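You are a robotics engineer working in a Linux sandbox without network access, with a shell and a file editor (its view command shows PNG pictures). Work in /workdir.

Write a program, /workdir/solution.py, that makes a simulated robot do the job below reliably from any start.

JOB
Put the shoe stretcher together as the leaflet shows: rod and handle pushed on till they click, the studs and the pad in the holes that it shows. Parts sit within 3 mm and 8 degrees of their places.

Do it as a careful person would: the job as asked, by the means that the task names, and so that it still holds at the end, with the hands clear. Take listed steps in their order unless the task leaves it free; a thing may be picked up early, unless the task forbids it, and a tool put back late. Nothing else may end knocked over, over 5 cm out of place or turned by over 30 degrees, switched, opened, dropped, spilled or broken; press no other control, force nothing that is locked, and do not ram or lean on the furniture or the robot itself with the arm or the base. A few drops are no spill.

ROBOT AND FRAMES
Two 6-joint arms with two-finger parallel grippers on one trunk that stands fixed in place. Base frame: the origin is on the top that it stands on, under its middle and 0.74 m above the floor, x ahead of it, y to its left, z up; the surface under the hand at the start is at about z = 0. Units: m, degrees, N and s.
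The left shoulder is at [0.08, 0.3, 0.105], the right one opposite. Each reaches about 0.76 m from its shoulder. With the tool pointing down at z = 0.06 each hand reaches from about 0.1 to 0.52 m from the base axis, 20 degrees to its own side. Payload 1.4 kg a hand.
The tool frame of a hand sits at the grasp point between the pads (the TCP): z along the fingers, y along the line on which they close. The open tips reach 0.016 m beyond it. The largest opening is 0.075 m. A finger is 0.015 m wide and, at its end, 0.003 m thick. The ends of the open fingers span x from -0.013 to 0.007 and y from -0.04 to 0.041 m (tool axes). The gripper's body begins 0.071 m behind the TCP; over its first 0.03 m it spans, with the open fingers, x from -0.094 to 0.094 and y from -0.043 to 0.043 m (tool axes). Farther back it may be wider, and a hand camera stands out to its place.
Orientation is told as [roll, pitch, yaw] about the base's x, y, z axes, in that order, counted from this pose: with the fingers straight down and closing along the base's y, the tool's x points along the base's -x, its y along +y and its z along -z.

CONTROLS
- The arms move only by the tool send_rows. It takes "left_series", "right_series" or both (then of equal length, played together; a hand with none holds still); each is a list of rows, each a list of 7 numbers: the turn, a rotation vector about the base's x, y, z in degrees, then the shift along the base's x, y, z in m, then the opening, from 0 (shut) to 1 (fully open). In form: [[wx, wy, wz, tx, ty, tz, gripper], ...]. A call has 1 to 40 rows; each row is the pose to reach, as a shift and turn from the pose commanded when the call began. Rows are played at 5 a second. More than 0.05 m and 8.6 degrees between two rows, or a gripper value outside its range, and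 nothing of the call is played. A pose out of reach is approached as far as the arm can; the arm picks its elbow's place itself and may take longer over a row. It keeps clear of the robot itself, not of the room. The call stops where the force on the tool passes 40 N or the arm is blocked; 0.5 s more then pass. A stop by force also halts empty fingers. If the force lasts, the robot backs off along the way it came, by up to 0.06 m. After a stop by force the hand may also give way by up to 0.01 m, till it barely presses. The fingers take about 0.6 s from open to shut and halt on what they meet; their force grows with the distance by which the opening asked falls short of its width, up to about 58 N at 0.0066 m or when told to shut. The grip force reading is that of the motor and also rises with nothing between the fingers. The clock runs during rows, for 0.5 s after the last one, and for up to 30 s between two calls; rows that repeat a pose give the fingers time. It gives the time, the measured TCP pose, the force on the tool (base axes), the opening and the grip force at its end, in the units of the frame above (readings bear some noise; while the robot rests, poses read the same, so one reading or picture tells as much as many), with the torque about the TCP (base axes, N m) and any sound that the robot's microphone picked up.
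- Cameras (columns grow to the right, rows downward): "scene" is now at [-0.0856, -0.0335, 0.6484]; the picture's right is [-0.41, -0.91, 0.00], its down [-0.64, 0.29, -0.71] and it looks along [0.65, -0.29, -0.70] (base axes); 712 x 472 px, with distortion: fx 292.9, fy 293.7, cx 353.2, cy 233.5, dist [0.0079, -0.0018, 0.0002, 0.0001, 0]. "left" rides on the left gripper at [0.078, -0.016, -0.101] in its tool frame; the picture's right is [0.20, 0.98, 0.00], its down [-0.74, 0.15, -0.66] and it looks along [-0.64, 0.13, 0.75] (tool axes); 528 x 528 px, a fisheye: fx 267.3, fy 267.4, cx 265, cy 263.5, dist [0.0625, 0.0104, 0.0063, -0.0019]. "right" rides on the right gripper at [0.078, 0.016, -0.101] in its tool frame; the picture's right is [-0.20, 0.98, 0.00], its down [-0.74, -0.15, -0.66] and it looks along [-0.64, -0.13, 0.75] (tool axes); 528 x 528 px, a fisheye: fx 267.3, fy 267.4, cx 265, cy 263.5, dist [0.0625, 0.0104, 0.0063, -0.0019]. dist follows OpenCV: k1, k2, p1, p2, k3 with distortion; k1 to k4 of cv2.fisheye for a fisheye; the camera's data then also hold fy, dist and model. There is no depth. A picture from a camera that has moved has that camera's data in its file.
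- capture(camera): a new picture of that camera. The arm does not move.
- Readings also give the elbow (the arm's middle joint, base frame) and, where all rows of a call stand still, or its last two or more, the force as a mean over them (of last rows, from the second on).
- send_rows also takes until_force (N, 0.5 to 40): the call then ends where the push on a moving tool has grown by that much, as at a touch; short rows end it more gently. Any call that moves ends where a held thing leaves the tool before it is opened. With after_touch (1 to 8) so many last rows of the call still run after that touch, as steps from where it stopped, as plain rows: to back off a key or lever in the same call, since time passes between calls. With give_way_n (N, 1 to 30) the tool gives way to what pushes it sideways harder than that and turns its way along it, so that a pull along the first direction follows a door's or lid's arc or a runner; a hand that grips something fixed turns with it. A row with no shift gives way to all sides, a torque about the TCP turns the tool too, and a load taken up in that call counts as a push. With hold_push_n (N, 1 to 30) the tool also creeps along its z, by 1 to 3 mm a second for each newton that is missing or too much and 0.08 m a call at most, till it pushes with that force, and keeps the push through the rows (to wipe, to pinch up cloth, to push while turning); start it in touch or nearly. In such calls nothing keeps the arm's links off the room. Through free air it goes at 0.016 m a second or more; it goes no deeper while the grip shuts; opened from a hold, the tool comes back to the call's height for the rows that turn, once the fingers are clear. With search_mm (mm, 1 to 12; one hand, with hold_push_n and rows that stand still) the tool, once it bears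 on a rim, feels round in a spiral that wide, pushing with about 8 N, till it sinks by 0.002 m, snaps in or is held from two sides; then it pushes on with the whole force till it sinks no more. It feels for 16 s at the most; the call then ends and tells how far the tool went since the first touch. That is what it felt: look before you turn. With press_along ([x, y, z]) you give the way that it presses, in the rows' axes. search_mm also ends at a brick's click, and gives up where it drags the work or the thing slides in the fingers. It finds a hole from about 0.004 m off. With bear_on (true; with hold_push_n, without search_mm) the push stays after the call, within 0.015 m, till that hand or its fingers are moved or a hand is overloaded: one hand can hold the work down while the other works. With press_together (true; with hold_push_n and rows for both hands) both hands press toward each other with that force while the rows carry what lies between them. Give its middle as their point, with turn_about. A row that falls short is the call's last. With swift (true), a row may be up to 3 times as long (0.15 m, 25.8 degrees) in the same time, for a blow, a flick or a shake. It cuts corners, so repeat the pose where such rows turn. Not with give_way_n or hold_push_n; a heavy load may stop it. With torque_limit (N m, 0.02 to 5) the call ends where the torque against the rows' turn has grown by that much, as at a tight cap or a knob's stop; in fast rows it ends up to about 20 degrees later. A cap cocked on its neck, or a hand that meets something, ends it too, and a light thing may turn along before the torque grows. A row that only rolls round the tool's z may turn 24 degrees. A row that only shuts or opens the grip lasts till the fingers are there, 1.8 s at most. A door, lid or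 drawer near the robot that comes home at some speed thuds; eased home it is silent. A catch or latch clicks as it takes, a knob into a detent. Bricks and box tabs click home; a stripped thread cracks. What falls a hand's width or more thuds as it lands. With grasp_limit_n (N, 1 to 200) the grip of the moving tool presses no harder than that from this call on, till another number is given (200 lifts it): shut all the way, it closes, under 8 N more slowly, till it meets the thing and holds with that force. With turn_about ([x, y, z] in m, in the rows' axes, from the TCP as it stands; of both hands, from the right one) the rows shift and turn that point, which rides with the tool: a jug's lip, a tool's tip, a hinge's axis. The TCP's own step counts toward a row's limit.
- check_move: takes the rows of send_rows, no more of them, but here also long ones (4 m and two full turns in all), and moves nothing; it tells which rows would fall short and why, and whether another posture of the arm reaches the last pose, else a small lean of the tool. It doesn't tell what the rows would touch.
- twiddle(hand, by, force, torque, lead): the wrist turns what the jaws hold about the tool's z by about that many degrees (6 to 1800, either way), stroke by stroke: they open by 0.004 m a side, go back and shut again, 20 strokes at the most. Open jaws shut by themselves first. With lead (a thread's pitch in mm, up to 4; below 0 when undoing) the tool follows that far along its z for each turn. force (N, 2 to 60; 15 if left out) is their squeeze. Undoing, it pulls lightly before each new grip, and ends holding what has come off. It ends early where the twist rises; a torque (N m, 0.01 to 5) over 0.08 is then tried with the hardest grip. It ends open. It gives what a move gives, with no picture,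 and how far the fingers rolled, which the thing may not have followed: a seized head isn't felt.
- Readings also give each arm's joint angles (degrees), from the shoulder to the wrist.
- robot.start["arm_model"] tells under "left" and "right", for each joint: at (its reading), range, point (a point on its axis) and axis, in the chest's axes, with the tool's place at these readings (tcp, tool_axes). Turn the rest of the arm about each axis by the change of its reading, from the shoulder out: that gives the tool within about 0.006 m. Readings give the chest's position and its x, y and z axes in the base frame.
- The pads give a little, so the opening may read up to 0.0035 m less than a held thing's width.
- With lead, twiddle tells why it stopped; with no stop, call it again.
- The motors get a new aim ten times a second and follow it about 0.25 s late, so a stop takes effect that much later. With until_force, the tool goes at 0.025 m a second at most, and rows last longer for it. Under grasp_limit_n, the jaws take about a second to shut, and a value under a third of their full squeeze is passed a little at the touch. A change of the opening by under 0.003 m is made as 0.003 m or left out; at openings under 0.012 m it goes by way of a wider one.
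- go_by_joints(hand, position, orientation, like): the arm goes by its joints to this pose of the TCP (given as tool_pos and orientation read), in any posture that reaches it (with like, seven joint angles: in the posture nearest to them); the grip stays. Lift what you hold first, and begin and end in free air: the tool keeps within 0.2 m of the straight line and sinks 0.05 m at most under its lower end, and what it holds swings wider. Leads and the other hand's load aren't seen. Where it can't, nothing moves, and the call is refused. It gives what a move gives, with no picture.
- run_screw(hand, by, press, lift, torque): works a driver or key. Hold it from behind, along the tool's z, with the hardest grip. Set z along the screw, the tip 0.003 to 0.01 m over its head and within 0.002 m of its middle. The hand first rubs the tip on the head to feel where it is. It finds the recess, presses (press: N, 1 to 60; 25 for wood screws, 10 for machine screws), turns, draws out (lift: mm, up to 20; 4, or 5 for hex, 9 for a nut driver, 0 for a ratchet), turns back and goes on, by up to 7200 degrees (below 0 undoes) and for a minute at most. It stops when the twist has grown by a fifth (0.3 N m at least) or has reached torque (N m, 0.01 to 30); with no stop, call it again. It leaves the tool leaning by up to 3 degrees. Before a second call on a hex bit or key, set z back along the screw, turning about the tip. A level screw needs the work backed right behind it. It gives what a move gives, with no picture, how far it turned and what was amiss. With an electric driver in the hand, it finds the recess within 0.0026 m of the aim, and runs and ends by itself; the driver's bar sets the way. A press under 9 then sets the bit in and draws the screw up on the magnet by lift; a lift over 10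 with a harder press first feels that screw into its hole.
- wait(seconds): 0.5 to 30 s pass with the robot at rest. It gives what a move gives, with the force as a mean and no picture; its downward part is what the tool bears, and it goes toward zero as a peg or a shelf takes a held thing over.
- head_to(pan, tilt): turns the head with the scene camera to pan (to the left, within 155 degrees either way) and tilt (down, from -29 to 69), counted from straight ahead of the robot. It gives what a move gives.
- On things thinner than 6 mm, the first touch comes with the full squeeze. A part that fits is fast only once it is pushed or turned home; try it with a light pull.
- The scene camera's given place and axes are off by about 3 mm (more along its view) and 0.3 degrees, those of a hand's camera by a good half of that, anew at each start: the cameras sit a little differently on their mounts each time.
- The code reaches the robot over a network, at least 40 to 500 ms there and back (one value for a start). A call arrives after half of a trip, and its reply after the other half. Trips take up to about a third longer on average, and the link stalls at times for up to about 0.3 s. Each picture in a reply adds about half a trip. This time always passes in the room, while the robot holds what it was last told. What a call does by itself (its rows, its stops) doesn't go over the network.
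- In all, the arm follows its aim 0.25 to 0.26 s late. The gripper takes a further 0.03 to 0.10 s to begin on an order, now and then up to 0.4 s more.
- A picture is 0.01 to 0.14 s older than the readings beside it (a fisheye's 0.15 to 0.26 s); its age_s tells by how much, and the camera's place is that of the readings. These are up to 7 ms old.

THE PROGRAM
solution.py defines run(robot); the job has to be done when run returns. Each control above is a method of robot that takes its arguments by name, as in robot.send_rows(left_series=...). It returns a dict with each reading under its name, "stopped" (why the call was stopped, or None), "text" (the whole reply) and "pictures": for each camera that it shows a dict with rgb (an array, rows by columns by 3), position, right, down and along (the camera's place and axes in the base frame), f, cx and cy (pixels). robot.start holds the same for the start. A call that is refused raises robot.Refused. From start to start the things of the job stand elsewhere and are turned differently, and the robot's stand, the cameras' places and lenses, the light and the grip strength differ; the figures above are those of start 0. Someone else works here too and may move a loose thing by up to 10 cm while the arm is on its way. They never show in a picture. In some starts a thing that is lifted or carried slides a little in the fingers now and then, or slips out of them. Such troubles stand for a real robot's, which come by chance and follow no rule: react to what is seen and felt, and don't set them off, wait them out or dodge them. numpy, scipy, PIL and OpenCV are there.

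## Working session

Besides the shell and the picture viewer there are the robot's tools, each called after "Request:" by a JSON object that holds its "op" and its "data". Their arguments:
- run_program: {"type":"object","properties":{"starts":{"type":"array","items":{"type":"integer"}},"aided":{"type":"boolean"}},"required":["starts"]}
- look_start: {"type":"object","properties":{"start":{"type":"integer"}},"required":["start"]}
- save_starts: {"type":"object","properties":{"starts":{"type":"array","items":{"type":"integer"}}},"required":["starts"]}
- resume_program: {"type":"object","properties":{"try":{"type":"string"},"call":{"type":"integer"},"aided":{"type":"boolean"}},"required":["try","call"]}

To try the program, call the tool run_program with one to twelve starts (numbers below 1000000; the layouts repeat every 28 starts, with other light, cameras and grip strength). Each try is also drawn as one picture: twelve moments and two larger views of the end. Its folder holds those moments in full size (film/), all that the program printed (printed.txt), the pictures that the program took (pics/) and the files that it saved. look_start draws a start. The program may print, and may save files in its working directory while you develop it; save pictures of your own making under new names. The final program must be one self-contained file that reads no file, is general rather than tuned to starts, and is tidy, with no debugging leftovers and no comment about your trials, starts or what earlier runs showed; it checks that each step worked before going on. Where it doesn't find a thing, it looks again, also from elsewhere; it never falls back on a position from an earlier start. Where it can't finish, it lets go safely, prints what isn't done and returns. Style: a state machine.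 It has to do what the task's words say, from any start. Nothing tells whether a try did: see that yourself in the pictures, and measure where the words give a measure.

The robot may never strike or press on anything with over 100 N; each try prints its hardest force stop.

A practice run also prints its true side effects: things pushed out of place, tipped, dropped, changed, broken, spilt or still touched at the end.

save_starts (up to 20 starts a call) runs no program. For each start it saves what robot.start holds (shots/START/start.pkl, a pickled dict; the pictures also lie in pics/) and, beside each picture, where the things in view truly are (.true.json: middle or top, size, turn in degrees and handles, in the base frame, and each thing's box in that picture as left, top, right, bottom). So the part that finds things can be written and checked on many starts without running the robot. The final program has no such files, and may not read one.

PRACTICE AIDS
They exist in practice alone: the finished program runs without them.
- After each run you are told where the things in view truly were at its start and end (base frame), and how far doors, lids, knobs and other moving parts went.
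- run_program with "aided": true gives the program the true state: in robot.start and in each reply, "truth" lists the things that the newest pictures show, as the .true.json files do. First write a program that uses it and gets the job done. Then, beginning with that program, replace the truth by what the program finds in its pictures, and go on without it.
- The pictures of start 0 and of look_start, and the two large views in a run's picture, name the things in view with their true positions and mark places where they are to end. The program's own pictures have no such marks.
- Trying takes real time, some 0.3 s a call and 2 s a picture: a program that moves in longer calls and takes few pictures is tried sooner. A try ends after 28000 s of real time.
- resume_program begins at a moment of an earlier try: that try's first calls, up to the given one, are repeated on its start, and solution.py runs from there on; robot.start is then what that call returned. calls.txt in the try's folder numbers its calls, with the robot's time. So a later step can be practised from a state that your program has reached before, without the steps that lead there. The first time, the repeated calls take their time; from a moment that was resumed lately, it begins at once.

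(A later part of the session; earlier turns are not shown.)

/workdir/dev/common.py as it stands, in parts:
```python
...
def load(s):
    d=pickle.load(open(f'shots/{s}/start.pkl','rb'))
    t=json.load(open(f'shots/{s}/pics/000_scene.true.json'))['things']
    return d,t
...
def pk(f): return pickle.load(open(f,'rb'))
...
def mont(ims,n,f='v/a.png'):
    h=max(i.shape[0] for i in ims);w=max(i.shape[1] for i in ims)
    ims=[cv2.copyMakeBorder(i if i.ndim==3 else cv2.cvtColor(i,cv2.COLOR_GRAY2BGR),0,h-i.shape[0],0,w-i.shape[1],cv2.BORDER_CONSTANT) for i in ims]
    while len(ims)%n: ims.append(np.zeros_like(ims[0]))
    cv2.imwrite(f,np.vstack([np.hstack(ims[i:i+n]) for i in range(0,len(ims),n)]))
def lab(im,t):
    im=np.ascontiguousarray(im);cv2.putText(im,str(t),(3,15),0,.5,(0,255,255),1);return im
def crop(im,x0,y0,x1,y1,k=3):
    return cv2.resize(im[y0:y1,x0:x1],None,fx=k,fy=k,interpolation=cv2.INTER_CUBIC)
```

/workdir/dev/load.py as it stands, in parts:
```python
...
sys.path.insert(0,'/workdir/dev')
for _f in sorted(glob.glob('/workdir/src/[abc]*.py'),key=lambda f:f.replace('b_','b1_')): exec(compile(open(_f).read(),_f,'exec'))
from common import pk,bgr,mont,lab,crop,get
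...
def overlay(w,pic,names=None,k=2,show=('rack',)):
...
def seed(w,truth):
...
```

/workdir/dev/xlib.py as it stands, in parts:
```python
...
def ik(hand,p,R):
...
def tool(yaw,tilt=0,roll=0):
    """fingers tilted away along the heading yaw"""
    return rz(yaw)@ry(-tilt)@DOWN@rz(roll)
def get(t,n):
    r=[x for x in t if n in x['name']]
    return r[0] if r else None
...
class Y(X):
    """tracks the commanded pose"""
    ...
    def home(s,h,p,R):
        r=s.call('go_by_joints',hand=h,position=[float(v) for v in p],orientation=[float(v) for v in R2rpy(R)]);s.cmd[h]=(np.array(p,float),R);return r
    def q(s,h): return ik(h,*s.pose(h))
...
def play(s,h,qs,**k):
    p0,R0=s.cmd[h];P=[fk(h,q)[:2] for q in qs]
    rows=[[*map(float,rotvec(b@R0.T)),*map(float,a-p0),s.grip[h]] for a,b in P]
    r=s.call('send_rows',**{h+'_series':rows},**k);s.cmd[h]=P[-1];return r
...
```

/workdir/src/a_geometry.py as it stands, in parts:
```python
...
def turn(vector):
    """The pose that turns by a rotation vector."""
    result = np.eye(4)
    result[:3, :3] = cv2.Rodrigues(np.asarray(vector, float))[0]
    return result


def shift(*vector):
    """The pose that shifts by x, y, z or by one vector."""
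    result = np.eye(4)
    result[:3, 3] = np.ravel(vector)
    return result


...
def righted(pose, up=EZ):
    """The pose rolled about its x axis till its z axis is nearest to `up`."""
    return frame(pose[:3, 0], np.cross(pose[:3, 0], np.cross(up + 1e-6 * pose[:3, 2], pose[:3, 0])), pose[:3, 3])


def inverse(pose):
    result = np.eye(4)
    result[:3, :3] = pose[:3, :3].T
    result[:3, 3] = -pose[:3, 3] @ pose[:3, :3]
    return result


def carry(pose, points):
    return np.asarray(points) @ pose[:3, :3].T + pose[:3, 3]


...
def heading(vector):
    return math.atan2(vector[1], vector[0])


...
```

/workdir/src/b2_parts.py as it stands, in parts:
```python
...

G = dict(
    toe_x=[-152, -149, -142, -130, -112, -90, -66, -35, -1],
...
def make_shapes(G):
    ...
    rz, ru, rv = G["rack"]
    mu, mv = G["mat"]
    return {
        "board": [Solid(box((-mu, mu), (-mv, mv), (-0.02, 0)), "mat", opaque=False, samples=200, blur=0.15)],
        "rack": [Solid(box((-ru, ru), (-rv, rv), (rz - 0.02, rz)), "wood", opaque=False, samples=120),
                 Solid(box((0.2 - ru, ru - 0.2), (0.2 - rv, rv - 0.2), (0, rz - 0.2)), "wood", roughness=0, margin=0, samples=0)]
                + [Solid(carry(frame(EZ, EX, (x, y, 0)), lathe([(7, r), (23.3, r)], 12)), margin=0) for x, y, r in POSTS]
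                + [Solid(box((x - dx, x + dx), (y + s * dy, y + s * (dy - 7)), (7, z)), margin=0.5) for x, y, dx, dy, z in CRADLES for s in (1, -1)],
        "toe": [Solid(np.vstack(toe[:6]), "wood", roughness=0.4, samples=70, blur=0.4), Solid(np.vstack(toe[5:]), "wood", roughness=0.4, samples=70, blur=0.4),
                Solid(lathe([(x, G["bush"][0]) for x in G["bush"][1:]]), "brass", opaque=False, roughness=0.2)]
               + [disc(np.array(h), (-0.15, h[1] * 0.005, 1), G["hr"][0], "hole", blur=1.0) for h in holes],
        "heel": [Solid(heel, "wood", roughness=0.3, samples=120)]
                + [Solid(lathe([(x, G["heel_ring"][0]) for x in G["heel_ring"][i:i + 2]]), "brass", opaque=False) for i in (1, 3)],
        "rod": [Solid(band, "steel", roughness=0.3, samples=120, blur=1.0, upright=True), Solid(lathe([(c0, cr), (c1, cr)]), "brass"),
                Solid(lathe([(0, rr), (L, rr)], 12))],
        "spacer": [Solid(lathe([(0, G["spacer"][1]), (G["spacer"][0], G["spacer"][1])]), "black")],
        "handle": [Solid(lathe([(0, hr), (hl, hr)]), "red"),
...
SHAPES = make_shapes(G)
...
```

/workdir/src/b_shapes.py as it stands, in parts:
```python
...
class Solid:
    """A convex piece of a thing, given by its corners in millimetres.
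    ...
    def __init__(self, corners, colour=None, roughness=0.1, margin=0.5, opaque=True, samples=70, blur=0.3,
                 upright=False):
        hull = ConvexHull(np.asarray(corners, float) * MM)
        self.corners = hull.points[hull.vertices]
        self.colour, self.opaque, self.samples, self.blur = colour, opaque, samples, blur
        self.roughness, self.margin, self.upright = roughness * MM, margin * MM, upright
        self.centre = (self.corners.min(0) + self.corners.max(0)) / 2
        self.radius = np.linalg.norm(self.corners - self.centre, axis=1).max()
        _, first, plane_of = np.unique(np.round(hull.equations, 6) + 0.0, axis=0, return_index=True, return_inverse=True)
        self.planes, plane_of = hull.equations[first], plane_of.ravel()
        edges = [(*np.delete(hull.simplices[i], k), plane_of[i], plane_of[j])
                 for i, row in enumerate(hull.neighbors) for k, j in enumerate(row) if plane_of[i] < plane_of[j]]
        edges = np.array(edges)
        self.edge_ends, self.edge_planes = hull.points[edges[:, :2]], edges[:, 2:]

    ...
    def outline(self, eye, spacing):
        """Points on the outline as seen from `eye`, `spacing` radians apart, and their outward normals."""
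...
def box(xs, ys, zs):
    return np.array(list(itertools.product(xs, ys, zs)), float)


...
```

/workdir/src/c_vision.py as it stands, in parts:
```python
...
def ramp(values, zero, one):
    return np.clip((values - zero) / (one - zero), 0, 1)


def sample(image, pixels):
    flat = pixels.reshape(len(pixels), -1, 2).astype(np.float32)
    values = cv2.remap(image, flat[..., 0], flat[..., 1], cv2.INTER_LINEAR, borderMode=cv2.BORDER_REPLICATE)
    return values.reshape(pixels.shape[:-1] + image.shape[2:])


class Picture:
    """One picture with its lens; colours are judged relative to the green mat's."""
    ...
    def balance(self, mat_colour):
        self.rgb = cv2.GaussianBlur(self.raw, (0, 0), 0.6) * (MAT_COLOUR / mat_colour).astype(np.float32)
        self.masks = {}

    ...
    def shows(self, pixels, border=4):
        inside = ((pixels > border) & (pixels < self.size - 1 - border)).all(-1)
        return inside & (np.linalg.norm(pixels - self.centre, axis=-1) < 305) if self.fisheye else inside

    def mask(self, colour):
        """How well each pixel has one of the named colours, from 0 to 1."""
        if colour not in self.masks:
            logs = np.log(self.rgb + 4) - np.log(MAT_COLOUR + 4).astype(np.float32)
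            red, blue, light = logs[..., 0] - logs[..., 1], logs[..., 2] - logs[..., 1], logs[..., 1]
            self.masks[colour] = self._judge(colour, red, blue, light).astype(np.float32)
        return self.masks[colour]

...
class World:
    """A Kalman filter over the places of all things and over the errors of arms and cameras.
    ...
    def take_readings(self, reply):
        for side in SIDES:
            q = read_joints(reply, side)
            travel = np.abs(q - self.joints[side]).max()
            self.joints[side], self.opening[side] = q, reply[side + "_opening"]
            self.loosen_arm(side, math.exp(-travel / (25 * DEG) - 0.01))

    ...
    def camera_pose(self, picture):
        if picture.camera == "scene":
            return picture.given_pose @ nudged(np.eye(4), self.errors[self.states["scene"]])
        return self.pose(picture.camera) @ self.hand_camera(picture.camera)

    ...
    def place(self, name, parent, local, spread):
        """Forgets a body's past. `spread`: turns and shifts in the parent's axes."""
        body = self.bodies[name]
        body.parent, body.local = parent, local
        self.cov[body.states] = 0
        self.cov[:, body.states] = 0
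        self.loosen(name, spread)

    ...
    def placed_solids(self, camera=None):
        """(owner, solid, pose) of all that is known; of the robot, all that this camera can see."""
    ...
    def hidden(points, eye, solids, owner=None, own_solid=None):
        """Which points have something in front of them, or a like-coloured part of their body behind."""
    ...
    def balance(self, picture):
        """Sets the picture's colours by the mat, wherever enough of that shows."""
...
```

View /workdir/v/a.png

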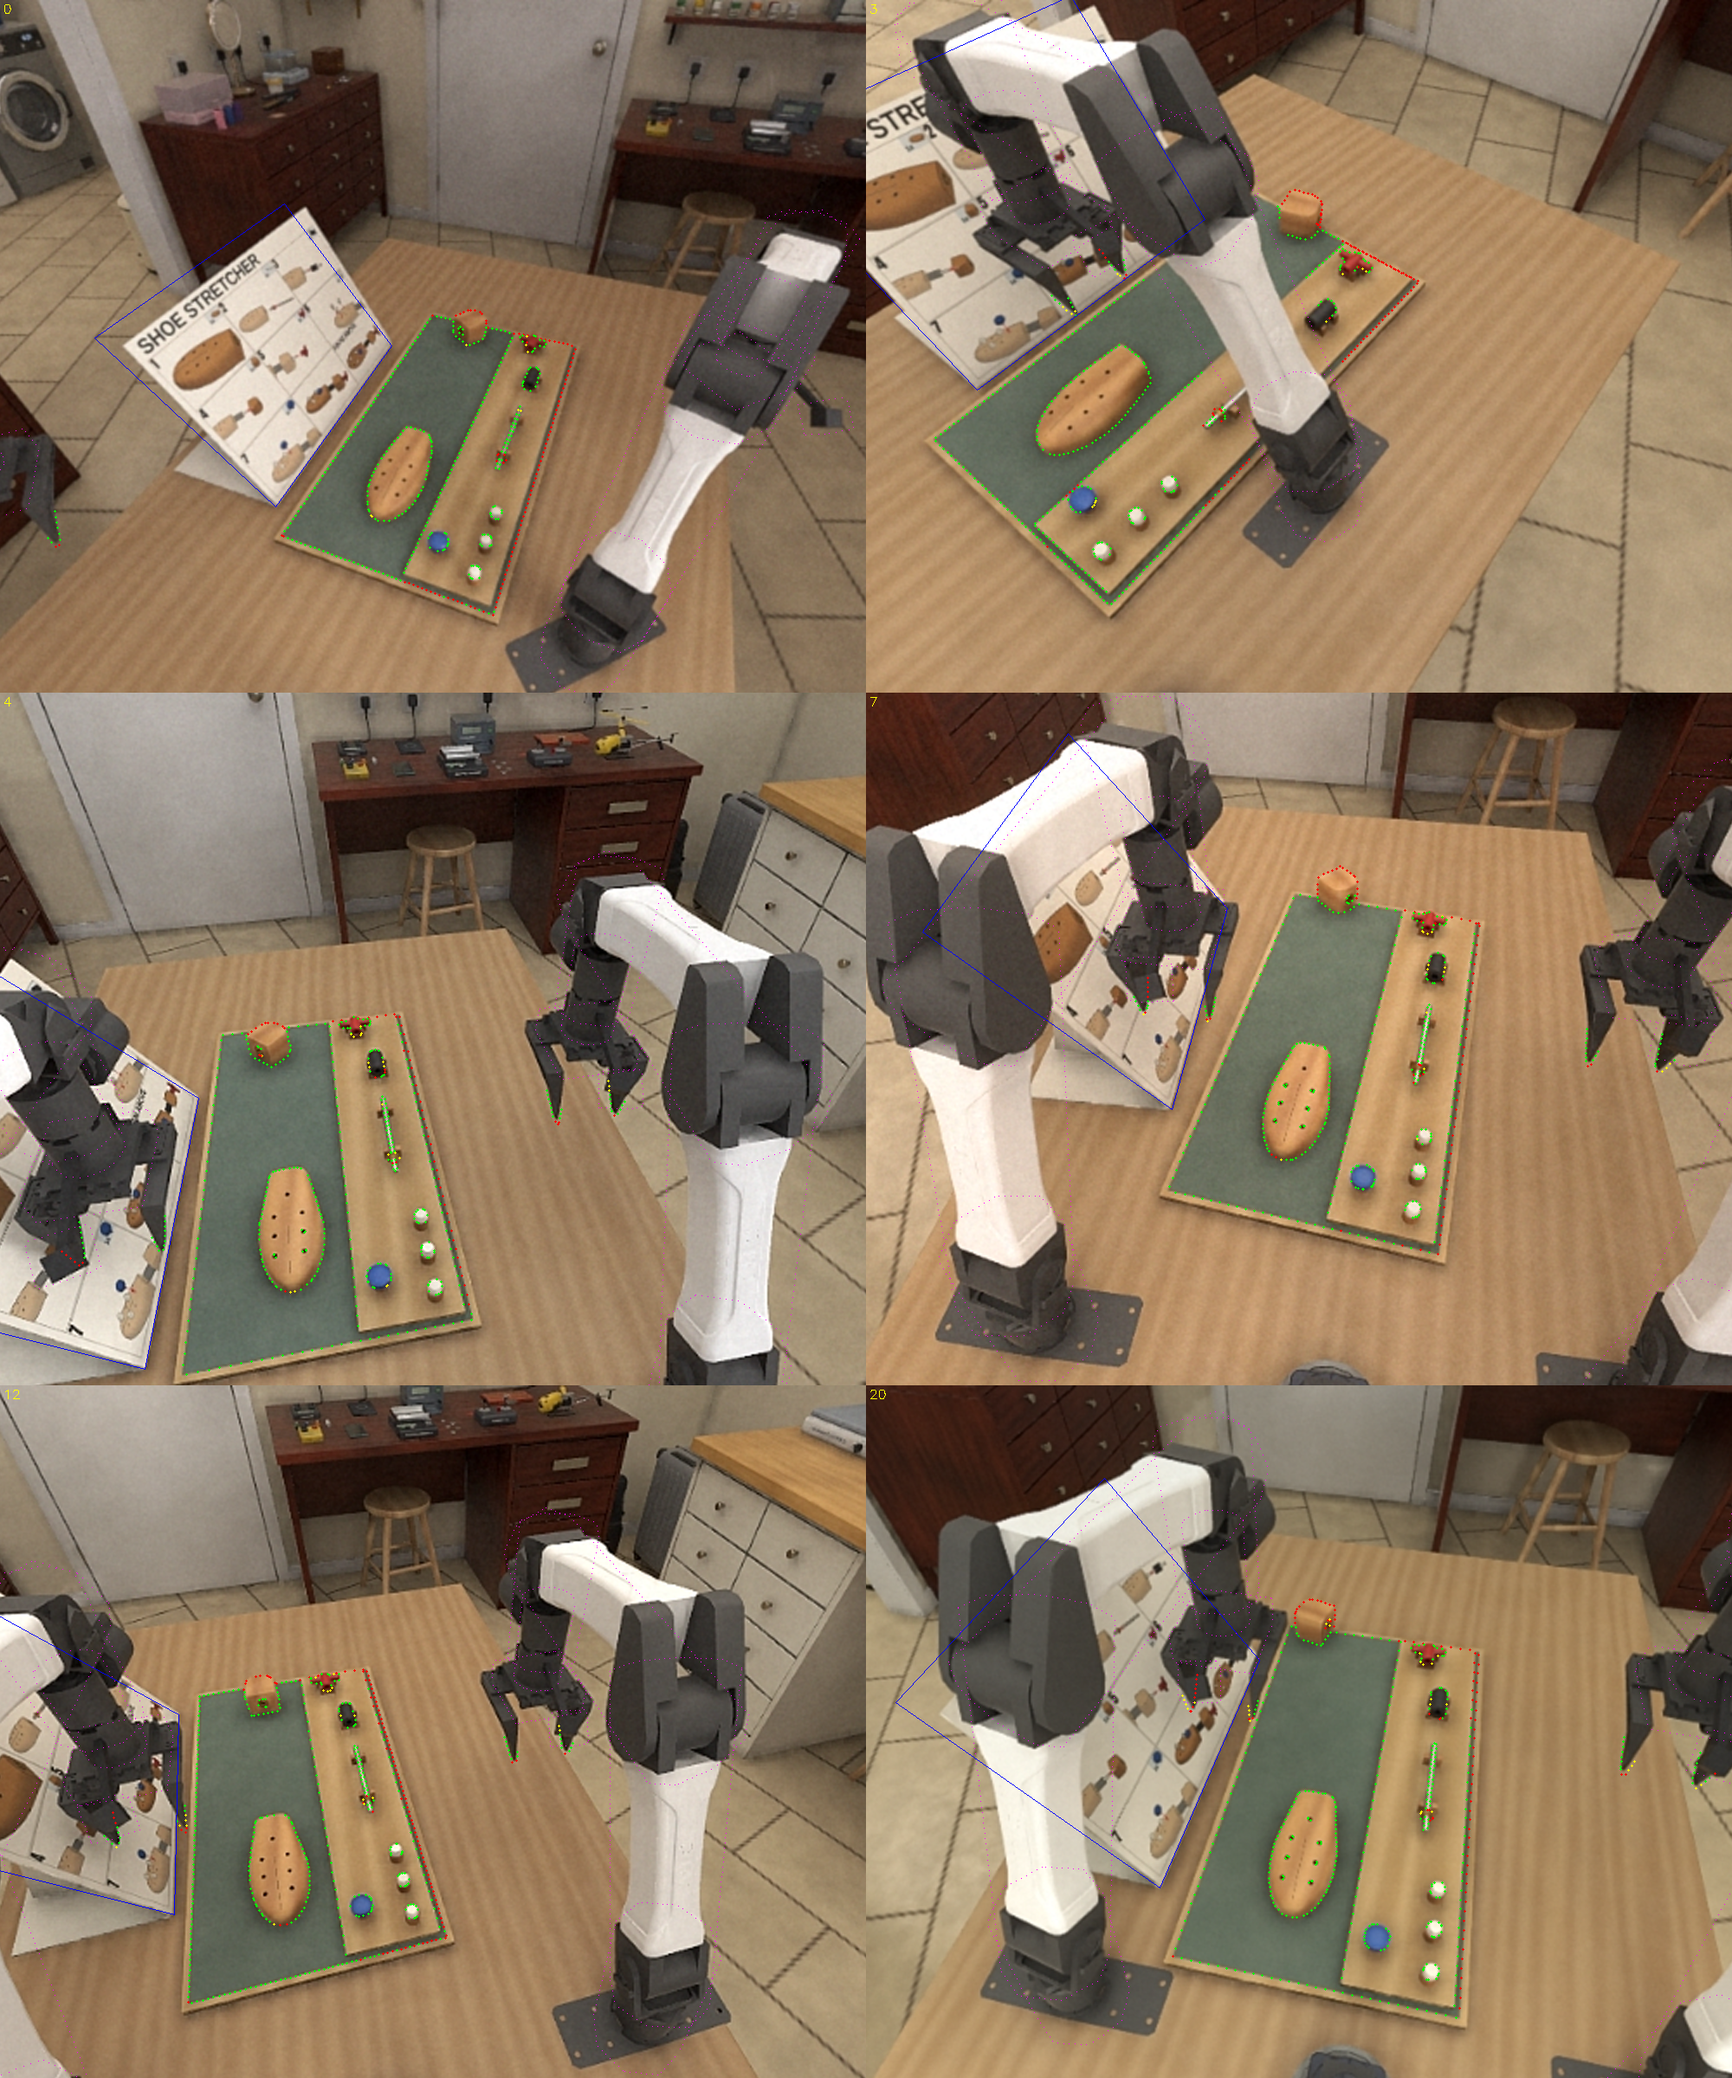

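```bash
cd /workdir; python - <<'E'
s=open('src/b2_parts.py').read()
s=s.replace('''        "toe": [Solid(np.vstack(toe[:6])''','''        "leaflet": [Solid(np.vstack([box((-210, 210), (-96.5, -93), (0,)), box((-210, 210), (56, 59.5), (265,))]), "white", roughness=1.5, margin=3),
                    Solid(np.vstack([box((-210, 210), (-93, 96.5), (0,)), box((-210, 210), (59.5,), (265,))]) * [0.99, 1, 0.99], "white", samples=0)],
        "toe": [Solid(np.vstack(toe[:6])''')
open('src/b2_parts.py','w').write(s)
E
cat > src/c2_search.py <<'E'


# ---------------------------------------------------------------- searching a picture

def grid(centre, radius, step):
    """Level places within a radius of a centre."""
    line = np.arange(-math.floor(radius / step), math.floor(radius / step) + 1) * step
    offsets = box(line, line, (0,))
    return centre + offsets[np.linalg.norm(offsets, axis=1) <= radius]


def open_view(world, picture, name):
    """1 where the picture may show a thing, 0 where the robot or another known thing is."""
    result = np.ones(picture.raw.shape[:2], np.uint8)
    to_camera = inverse(world.camera_pose(picture))
    for owner, solid, pose in world.placed_solids(picture.camera):
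        if owner not in (name, "board", "rack") and solid.opaque:
            points = carry(to_camera @ pose, solid.outline(inverse(to_camera @ pose)[:3, 3], 0.01)[0])
            points = points[points[:, 2] > 0.2 * np.linalg.norm(points, axis=1)]
            if len(points) > 2:
                cv2.fillConvexPoly(result, cv2.convexHull(np.round(picture.pixels(points)).astype(np.int32)), 0)
    return result * picture.shows(np.stack(np.meshgrid(*map(np.arange, picture.size)), -1), border=0)


def rank_poses(world, picture, name, attitudes, places, blur):
    """Tries a thing in each attitude at each place; gives (score, pose) of each attitude's best place.

    The score is the length of outline, in pixels, that has the thing's colour inside and not outside.
    `blur` (m) is how far from the outline the colours are looked at.
    """
    camera, free = world.camera_pose(picture), open_view(world, picture, name)
    to_camera, middle = inverse(camera), places.mean(0)
    masks = {colour: (picture.mask(colour) - 0.5) * free for colour in {s.colour for s in SHAPES[name]} - {None, "hole"}}
    result = []
    for attitude in attitudes:
        pose, scores = shift(middle) @ attitude, np.zeros(len(places))
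        own = [(name, solid, righted(pose) if solid.upright else pose) for solid in SHAPES[name]]
        for _, solid, at in own:
            if solid.colour in masks and solid.samples:
                spacing = max(solid.radius / 6, 1.5 * MM) / np.linalg.norm(middle - camera[:3, 3])
                points, normals = solid.outline(carry(inverse(at), camera[:3, 3]), spacing)
                points, normals = carry(at, points), normals @ at[:3, :3].T
                shown = ~world.hidden(points, camera[:3, 3], own, name, solid)
                for side in (-1, 1) if shown.any() else ():
                    probes = (points + side * min(blur, solid.thickness / 2) * normals)[shown] + (places - middle)[:, None]
                    pixels = picture.pixels(carry(to_camera, probes))
                    scores -= side * spacing * picture.focal[0] * sample(masks[solid.colour], pixels).sum(1)
        result.append((scores.max(), shift(places[scores.argmax()]) @ attitude))
    return sorted(result, key=lambda entry: -entry[0])


def find_board(world, picture):
    """The board's rough pose, from a view of the top from above: the greenest area is the mat."""
    step = 0.006
    xs, ys = np.arange(-0.2, 1.0, step), np.arange(-0.9, 0.9, step)
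    places = box(xs, ys, (MAT_HEIGHT,)).reshape(len(xs), len(ys), 3)
    pixels = picture.pixels(carry(inverse(world.camera_pose(picture)), places))
    free = sample(open_view(world, picture, "board").astype(np.float32), pixels) > 0.9
    colours = sample(cv2.medianBlur(picture.raw, 5), pixels)
    green = np.log((colours[..., 1] + 4) / (colours[..., 0] + 4))
    greenest = free & (green >= np.percentile(green[free], 97.5))
    picture.balance(np.median(colours[greenest], axis=0))
    mat = ((sample(picture.mask("mat"), pixels) - 0.5) * free).astype(np.float32)
    offsets = box(*[np.arange(-60, 61) * step] * 2, (0,)).reshape(121, 121, 3)
    best = (0, None)
    for yaw in np.arange(0, 360, 3) * DEG:
        u, v, _ = np.moveaxis(offsets @ turn(yaw * EZ)[:3, :3], -1, 0)
        template = 2.0 * ((abs(u) < 0.29) & (v > -0.03) & (v < 0.157)) - ((abs(u) < 0.32) & (abs(v) < 0.18))
        template -= 2.0 * (np.hypot((u + 0.144) / 0.076, (v - 0.04) / 0.039) < 1)
        scores = cv2.filter2D(mat, -1, template.astype(np.float32), borderType=cv2.BORDER_CONSTANT) * step ** 2
        if scores.max() > best[0]:
            best = (scores.max(), shift(places.reshape(-1, 3)[scores.argmax()]) @ turn(yaw * EZ))
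    return best[1] if best[0] > 0.04 else None
E
python - <<'E'
s=open('/workdir/src/b_shapes.py').read()
s=s.replace("        edges = [(*np.delete","        self.thickness = max(np.ptp(self.corners, axis=0).min(), np.sort(np.ptp(self.corners, axis=0))[1] / 2)\n        edges = [(*np.delete")
open('/workdir/src/b_shapes.py','w').write(s)
s=open('/workdir/src/b2_parts.py').read()
s=s.replace("G = dict(","MAT_HEIGHT = 0.009\nG = dict(",1)
open('/workdir/src/b2_parts.py','w').write(s)
s=open('/workdir/dev/load.py').read()
s=s.replace("f.replace('b_','b1_')","f.replace('b_','b1_').replace('c_','c1_')")
open('/workdir/dev/load.py','w').write(s)
E
cat > dev/t15.py <<'E'
exec(open('dev/load.py').read())
ims=[]
for s in range(28):
  d,t=load_start(s);w=World(d);pic=Picture('scene',d['pictures']['scene']);t0=time.time()
  P=find_board(w,pic);b=get(t,'board')
  def err(P,b,off=(0,0,0)):return np.r_[(carry(P,off)[:2]-b['centre'][:2])*1e3,(heading(P[:3,0])/DEG-b['yaw']+180)%360-180]
  if P is None:print(s,'none');continue
  w.place('board',None,P,[0,0,3*DEG,.01,.01,0]);w.balance(pic)
  flat=[.1*DEG,.1*DEG,2*DEG,3*MM,3*MM,.1*MM]
  w.place('rack','board',shift(0,-.09,0),flat);w.place('toe','board',shift(-.068,.04,.024),flat)
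  r=w.fit(pic,['board','rack','toe']);B=w.pose('board');t1=time.time()
  R=rank_poses(w,pic,'leaflet',[turn(EZ*(heading(B[:3,0])+a*DEG)) for a in range(-20,21,3)],grid(carry(B,[0,.3,-.009]),.15,.008),.012)
  w.place('leaflet',None,R[0][1],[0,0,2*DEG,.006,.006,0]);r2=w.fit(pic,['leaflet']);t2=time.time()
  H=rank_poses(w,pic,'heel',[turn(EZ*a*DEG)@shift(-.0275,0,.024) for a in range(0,360,15)],grid(carry(B,[.2,.06,0]),.13,.004),.004)
  print(s,'board',err(P,b),err(B,b),'%.2f'%r['board'][0],'leaf %.0f'%R[0][0],err(w.pose('leaflet'),get(t,'leaflet')),'%.2f/%d'%r2['leaflet'],'heel %.0f'%H[0][0],err(H[0][1],get(t,'heel'),(.0275,0,0)),'t %.1f %.1f %.1f'%(t1-t0,t2-t1,time.time()-t2))
  w.place('heel',None,H[0][1],flat)
  ims.append(lab(overlay(w,pic,k=1,show=()),s))
mont(ims[:12],3)
E
python dev/t15.py
```

```text
0 board [2. 2. 0.] [ 4.66 -1.63 -0.32] 0.51 leaf 287 [16.88 -7.53  0.39] 0.98/62 heel 41 [ 8.95 -1.67  5.  ] t 0.4 0.1 0.6
1 board [-3. 10. -1.] [ 0.02  3.34 -0.22] 0.61 leaf 271 [ 5.14 -0.87 -0.05] 0.94/68 heel 22 [-157.9    18.03  -32.  ] t 0.4 0.1 0.6
2 board [-1. -3. -1.] [ 0.15 -3.95  0.1 ] 0.94 leaf 315 [11.98 -8.93  0.23] 0.98/50 heel 34 [-180.38  -31.98  169.  ] t 0.5 0.1 0.6
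3 board [-2. -4.  0.] [-2.33 -3.45 -0.15] 0.64 leaf 198 [ 21.69  -9.26 -11.32] 0.31/65 heel 43 [-4.85 -2.6  -2.  ] t 0.4 0.1 0.6
4 board [-4. -2.  0.] [-1.94 -0.57  0.04] 0.65 leaf 142 [76.36 77.06 -9.76] 0.50/42 heel 58 [ 2.03 -3.45  0.  ] t 0.4 0.1 0.6
5 board [-1.  4.  0.] [ 0.88  0.78 -0.01] 0.80 leaf 306 [ 7.5  -3.29  0.36] 0.91/68 heel 39 [ 5.72  2.77 93.  ] t 0.5 0.1 0.6
6 board [0. 2. 0.] [ 0.19 -2.83 -0.15] 0.60 leaf 280 [13.54 -8.94  0.01] 0.96/69 heel 23 [  5.78  -4.3  126.  ] t 0.5 0.1 0.6
7 board [2. 5. 1.] [0.11 5.02 0.62] 0.56 leaf 139 [ 76.59  65.45 -20.24] 0.41/64 heel 44 [0.54 8.42 1.  ] t 0.5 0.1 0.6
8 board [-2.  4.  0.] [ 1.64  3.36 -0.09] 0.54 leaf 264 [ 4.53 -0.07 -0.52] 0.97/62 heel 24 [  2.33   9.07 -25.  ] t 0.5 0.1 0.6Traceback (most recent call last):
  File "/workdir/dev/t15.py", line 15, in <module>
    print(s,'board',err(P,b),err(B,b),'%.2f'%r['board'][0],'leaf %.0f'%R[0][0],err(w.pose('leaflet'),get(t,'leaflet')),'%.2f/%d'%r2['leaflet'],'heel %.0f'%H[0][0],err(H[0][1],get(t,'heel'),(.0275,0,0)),'t %.1f %.1f %.1f'%(t1-t0,t2-t1,time.time()-t2))
                                                                               ~~~^^^^^^^^^^^^^^^^^^^^^^^^^^^^^^^^^^^^
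  File "/workdir/dev/t15.py", line 6, in err
    def err(P,b,off=(0,0,0)):return np.r_[(carry(P,off)[:2]-b['centre'][:2])*1e3,(heading(P[:3,0])/DEG-b['yaw']+180)%360-180]
                                                            ~^^^^^^^^^^
TypeError: 'NoneType' object is not subscriptable
```

```bash
cd /workdir; cat > dev/t16.py <<'E'
exec(open('dev/load.py').read())
ims=[]
def add(pic,c,r,k):
  logs=np.log(pic.rgb+4)-np.log(MAT_COLOUR+4);red,blue=logs[...,0]-logs[...,1],logs[...,2]-logs[...,1]
  x,y=np.int32(c);x=min(max(x,r),pic.size[0]-r);y=min(max(y,r),pic.size[1]-r);b=(x-r,y-r,x+r,y+r)
  ims.append(crop(pic.rgb[...,::-1].clip(0,255).astype(np.uint8),*b,k=k))
  for v,lo,hi in((red,.25,.55),(-blue,.1,.45),(red-.5*blue,.35,.75)):ims.append(crop(cv2.applyColorMap(np.uint8(ramp(v,lo,hi)*255),cv2.COLORMAP_JET),*b,k=k))
for s in (1,2,5,6,8,7,11,13,15,16):
  d,t=load_start(s);w=World(d);seed(w,t);pic=Picture('scene',d['pictures']['scene']);w.balance(pic);add(pic,pic.pixels(carry(inverse(pic.given_pose),get(t,'heel')['centre'])),40,3)
d,t=load_start(2);w=World(d);seed(w,t)
for n in ('he1','he2','he3','toe1'):
  p=pk('runs/004_start2/'+n+'.pkl');w.take_readings(p['read']);pic=Picture('right',p);w.balance(pic);add(pic,pic.pixels(carry(inverse(pic.given_pose),get(t,'heel' if n[0]=='h' else 'toe')['centre'])),120,1)
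mont(ims,8)
E
python dev/t16.py
```

```text
(no output)
```

View /workdir/v/a.png

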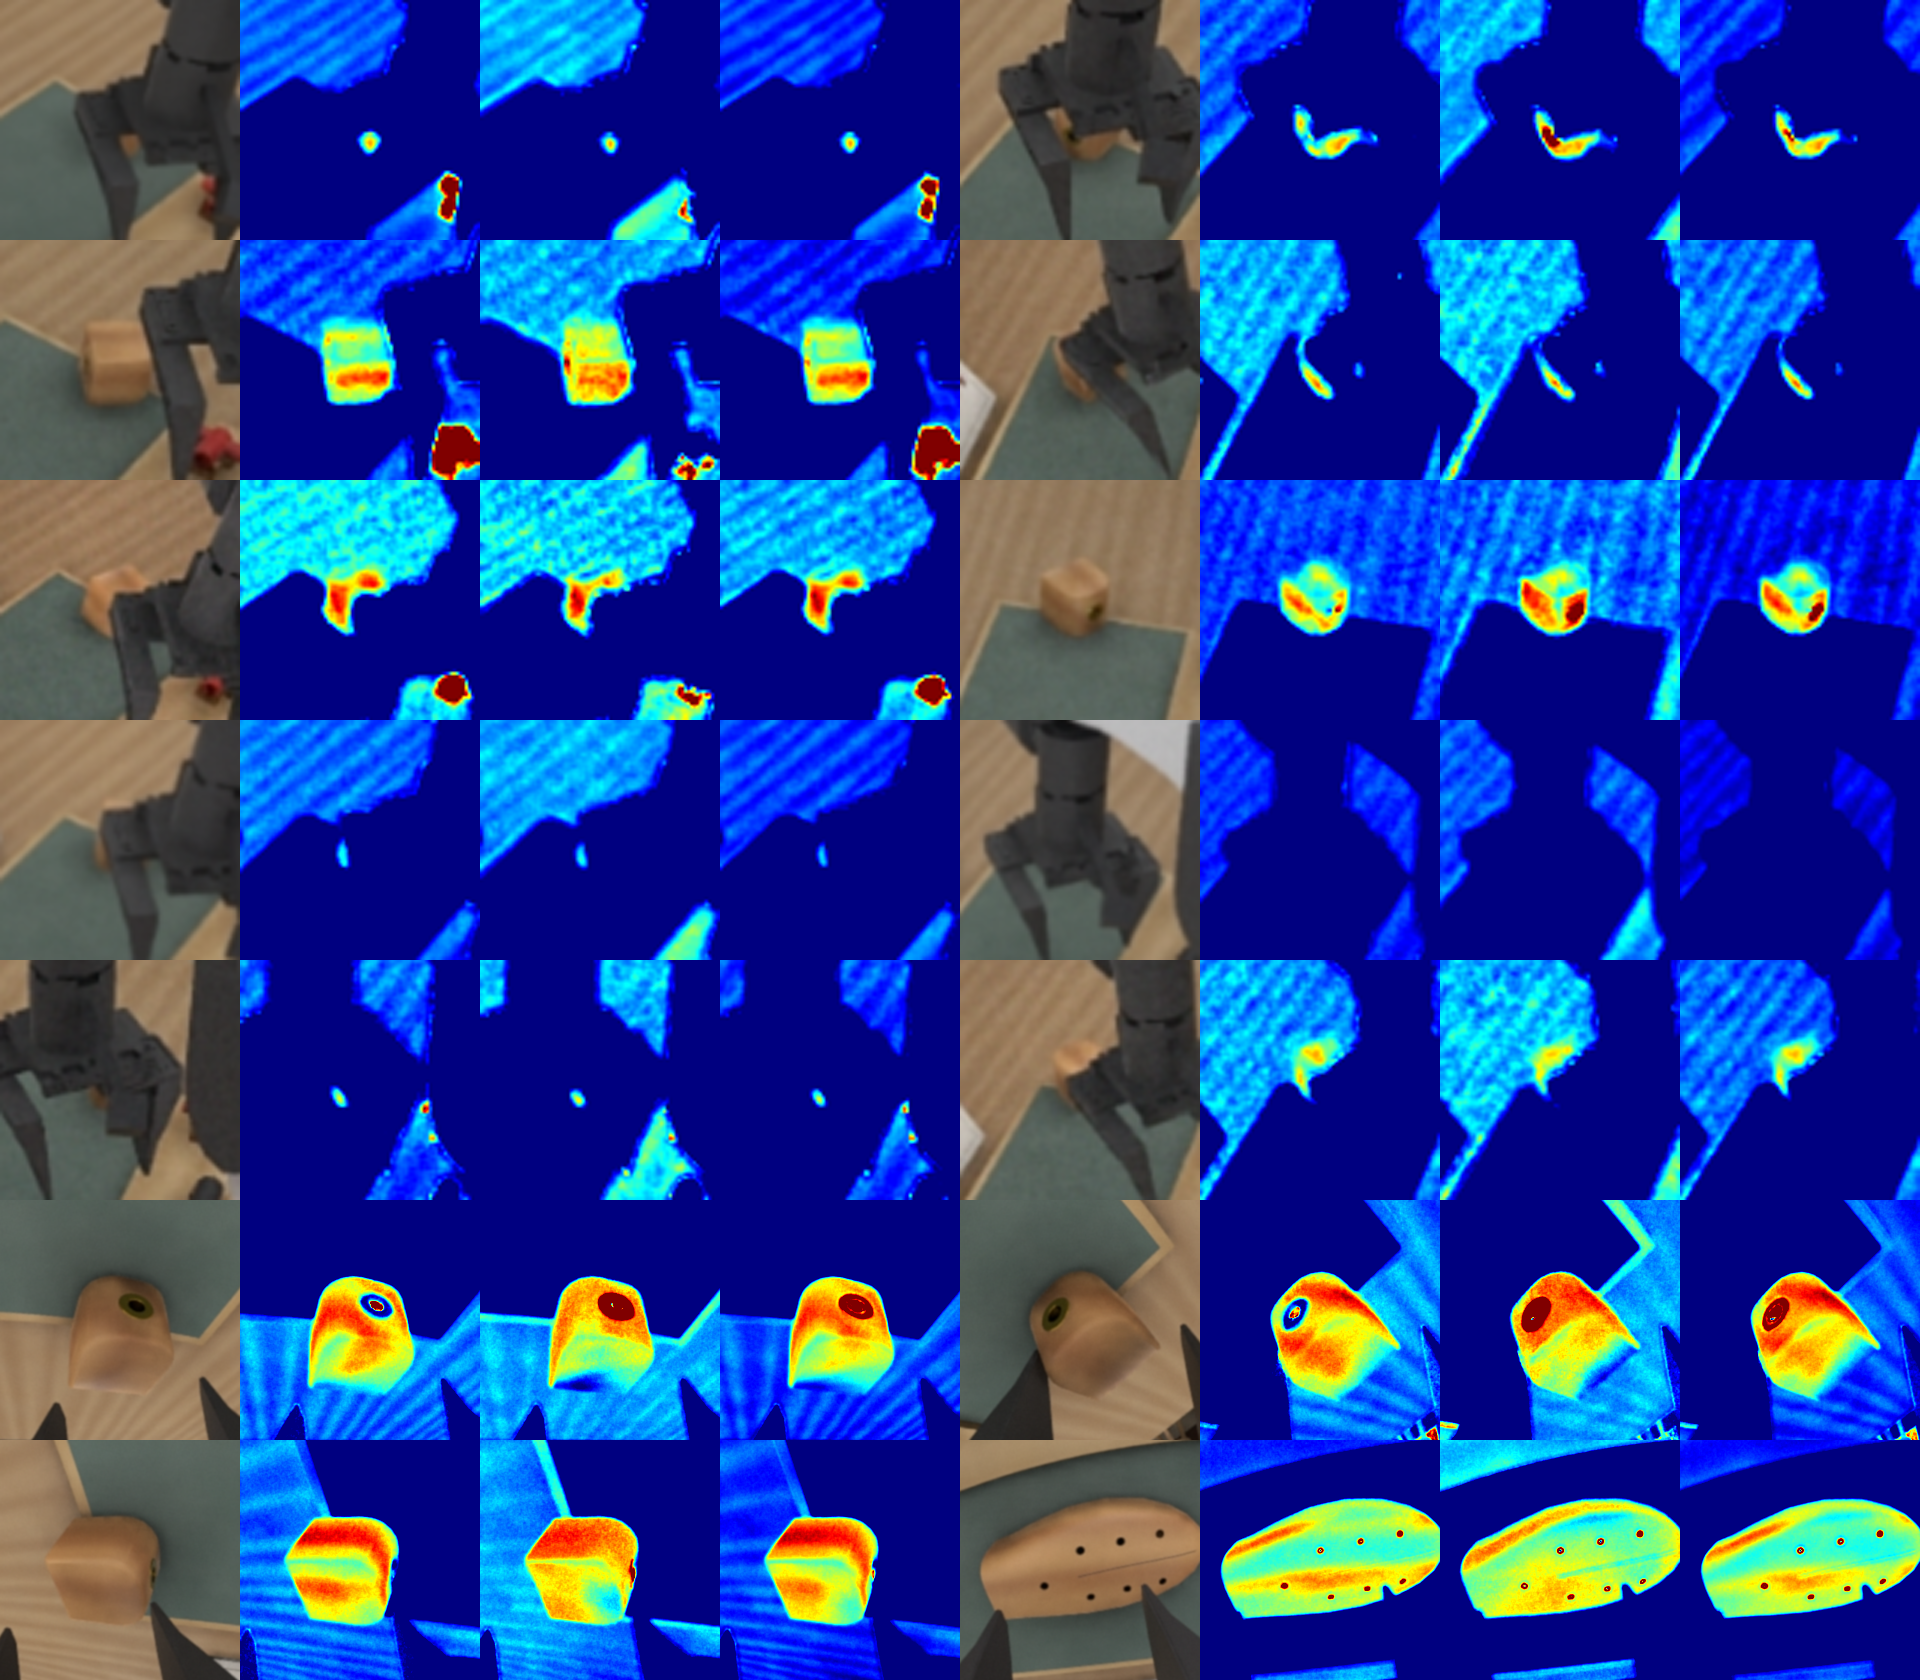

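```bash
cd /workdir; cat > dev/e4.py <<'E'
def run(robot):
    s=Y(robot);h='right';rec=[]
    for p,R in ((np.array([.40,-.27,.10]),tool(-45,0)),(np.array([.64,-.33,.10]),tool(-5,35,30))):
        s.home(h,p,R);q=ik(h,p,R)
        print('pose',q.round(1),(q-s.q(h)).round(2))
        sg=np.array([1,-1,1,1,1,1.])
        seq=[1.5,1.6,1.7,1.75,1.8,2.0,2.5,2.3,2.1,1.9,1.7,1.5,1.3,1.1,.9,.7,.5,.3,.2,.1,0,-.5,.5,1.5,1.6]
        for a in seq:
            r=s.play(h,[q+sg*a]);m=(s.q(h)-q)*sg
            print('%5.2f'%a,m.round(2),'lag',(a-m).round(2),r[h+'_tool_pos'],r[h+'_ft_force'])
        r=robot.wait(seconds=5);s.last=r;print('wait',((s.q(h)-q)*sg).round(2))
    print(r['text'])
E
cat dev/xlib.py dev/e4.py > solution.py
```

```text
(no output)
```

Request:
{"op": "run_program", "data": {"starts": [0], "aided": true}}

```text
start 0: the program ran to its end; ended at 58 s after 54 calls; force stops 0; side effects: none; picture: runs/007_start0/film.png
truly, at the start (base frame, m): stretcher toe block middle [0.373, -0.172, 0.031], turned 126.0 degrees; length spacer middle [0.471, -0.468, 0.035], turned -45.0 degrees; stretcher heel block middle [0.661, -0.442, 0.032], turned -80.0 degrees; bunion stud middle [0.178, -0.203, 0.032], turned -45.0 degrees; bunion stud middle [0.212, -0.237, 0.032], turned -45.0 degrees; bunion stud middle [0.246, -0.271, 0.032], turned -45.0 degrees; instep pad middle [0.238, -0.178, 0.032], turned -45.0 degrees; stretcher rod middle [0.366, -0.362, 0.033], turned -135.0 degrees; stretcher handle middle [0.562, -0.525, 0.034], turned 129.0 degrees; parts rack middle [0.383, -0.366, 0.021], turned -45.0 degrees; shoe stretcher project board middle [0.446, -0.302, 0.005], turned -45.0 degrees; shoe stretcher leaflet middle [0.627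, -0.068, 0.133], turned -45.0 degrees
truly, at the end (base frame, m): stretcher toe block middle [0.373, -0.172, 0.031], turned 126.0 degrees; length spacer middle [0.471, -0.468, 0.035], turned -45.0 degrees; stretcher heel block middle [0.661, -0.442, 0.032], turned -80.0 degrees; bunion stud middle [0.178, -0.203, 0.032], turned -45.0 degrees; bunion stud middle [0.212, -0.237, 0.032], turned -45.0 degrees; bunion stud middle [0.246, -0.271, 0.032], turned -45.0 degrees; instep pad middle [0.238, -0.178, 0.032], turned -45.0 degrees; stretcher rod middle [0.366, -0.362, 0.033], turned -135.0 degrees; stretcher handle middle [0.562, -0.525, 0.034], turned 129.0 degrees; shoe stretcher project board middle [0.446, -0.302, 0.005], turned -45.0 degrees; shoe stretcher leaflet middle [0.627, -0.068, 0.133], turned -45.0 degrees; parts rack middle [0.383, -0.366, 0.021], turned -45.0 degrees
.2]
 1.30 [1.63 1.3  1.11 1.56 1.86 1.8 ] lag [-0.33 -0.    0.19 -0.26 -0.56 -0.5 ] [0.6321, -0.3172, 0.1028] [-4.6, 0.2, -1.7]
 1.10 [ 1.27  1.1  -0.02  1.87  1.45  1.16] lag [-0.17 -0.    1.12 -0.77 -0.35 -0.06] [0.6339, -0.3202, 0.1072] [-5.2, 0.4, -1.9]
 0.90 [ 1.08  0.41 -0.31  1.53  1.14  1.15] lag [-0.18  0.49  1.21 -0.63 -0.24 -0.25] [0.636, -0.3213, 0.103] [5.1, -0.2, 0.7]
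 0.70 [ 0.87  0.27 -1.1   1.75  0.98  0.76] lag [-0.17  0.43  1.8  -1.05 -0.28 -0.06] [0.6372, -0.3233, 0.1061] [5.8, -0.2, 2.3]
 0.50 [ 0.79  0.17 -1.04  1.63  1.02  0.7 ] lag [-0.29  0.33  1.54 -1.13 -0.52 -0.2 ] [0.6374, -0.3243, 0.1049] [0.2, 1.0, -0.6]
 0.30 [ 0.44  0.4  -0.33  0.68  0.58  0.59] lag [-0.14 -0.1   0.63 -0.38 -0.28 -0.29] [0.6388, -0.3267, 0.1046] [3.9, 0.0, 1.9]
 0.20 [ 0.44  0.22 -0.47  0.88  0.62  0.38] lag [-0.24 -0.02  0.67 -0.68 -0.42 -0.18] [0.6384, -0.3269, 0.1033] [3.7, -0.4, 0.8]
 0.10 [ 0.25  0.29 -0.33  0.72  0.55  0.19] lag [-0.15 -0.19  0.43 -0.62 -0.45 -0.09] [0.6384, -0.3288, 0.1034] [-0.3, 0.9, 0.5]
 0.00 [ 0.25  0.3  -0.28  0.69  0.55  0.19] lag [-0.25 -0.3   0.28 -0.69 -0.55 -0.19] [0.6384, -0.3288, 0.1033] [-1.0, 0.3, 0.1]
-0.50 [-0.26  0.25 -0.33 -0.34 -0.08 -0.3 ] lag [-0.24 -0.75 -0.17 -0.16 -0.42 -0.2 ] [0.642, -0.3328, 0.1051] [-4.4, 0.8, -0.7]
 0.50 [ 0.16  0.25 -0.5   1.09  0.25  0.05] lag [ 0.34  0.25  1.   -0.59  0.25  0.45] [0.6374, -0.3288, 0.1034] [-2.6, -0.3, -0.9]
 1.50 [1.26 0.29 0.55 1.85 0.99 1.08] lag [ 0.24  1.21  0.95 -0.35  0.51  0.42] [0.6322, -0.3189, 0.0961] [4.9, -0.2, 1.3]
 1.60 [1.35 0.33 0.63 2.   1.22 1.28] lag [ 0.25  1.27  0.97 -0.4   0.38  0.32] [0.6315, -0.3184, 0.0957] [0.3, 0.1, -0.2]
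wait [1.37 0.5  0.87 1.79 1.2  1.26]
clock: 57.7
left_tool_pos: [0.3961, 0.2958, 0.1155]
left_orientation: [-0.2, 1.1, -0.1]
left_ft_force: [-0.7, -0.7, -0.2]
left_mean force: [-0.08, 0.11, -0.15]
left_moment: [-0.02, -0.01, 0.0]
left_opening: 0.075
left_grasp_force: 0.0
left_joint angles: [0.5, 25.2, 0.0, 76.0, 79.9, 89.7, 0.4]
left_elbow: [0.1929, 0.2991, 0.3441]
right_tool_pos: [0.6316, -0.3182, 0.0962]
right_orientation: [17.6, -28.2, -39.7]
right_ft_force: [0.8, -0.4, -0.2]
right_mean force: [0.52, -0.33, -0.49]
right_moment: [0.01, -0.02, 0.03]
right_opening: 0.075
right_grasp_force: 0.1
right_joint angles: [-3.8, 51.1, 0.0, 41.7, 54.4, 91.1, 31.2]
right_elbow: [0.285, -0.315, 0.2711]
chest position: [0.0001, -0.0001, 0.1049]
chest axes: [[1.0, 0.0, 0.0], [0.0, 1.0, 0.0], [0.0, 0.0, 1.0]]
head pan, tilt: [-24.2, 44.7]
```

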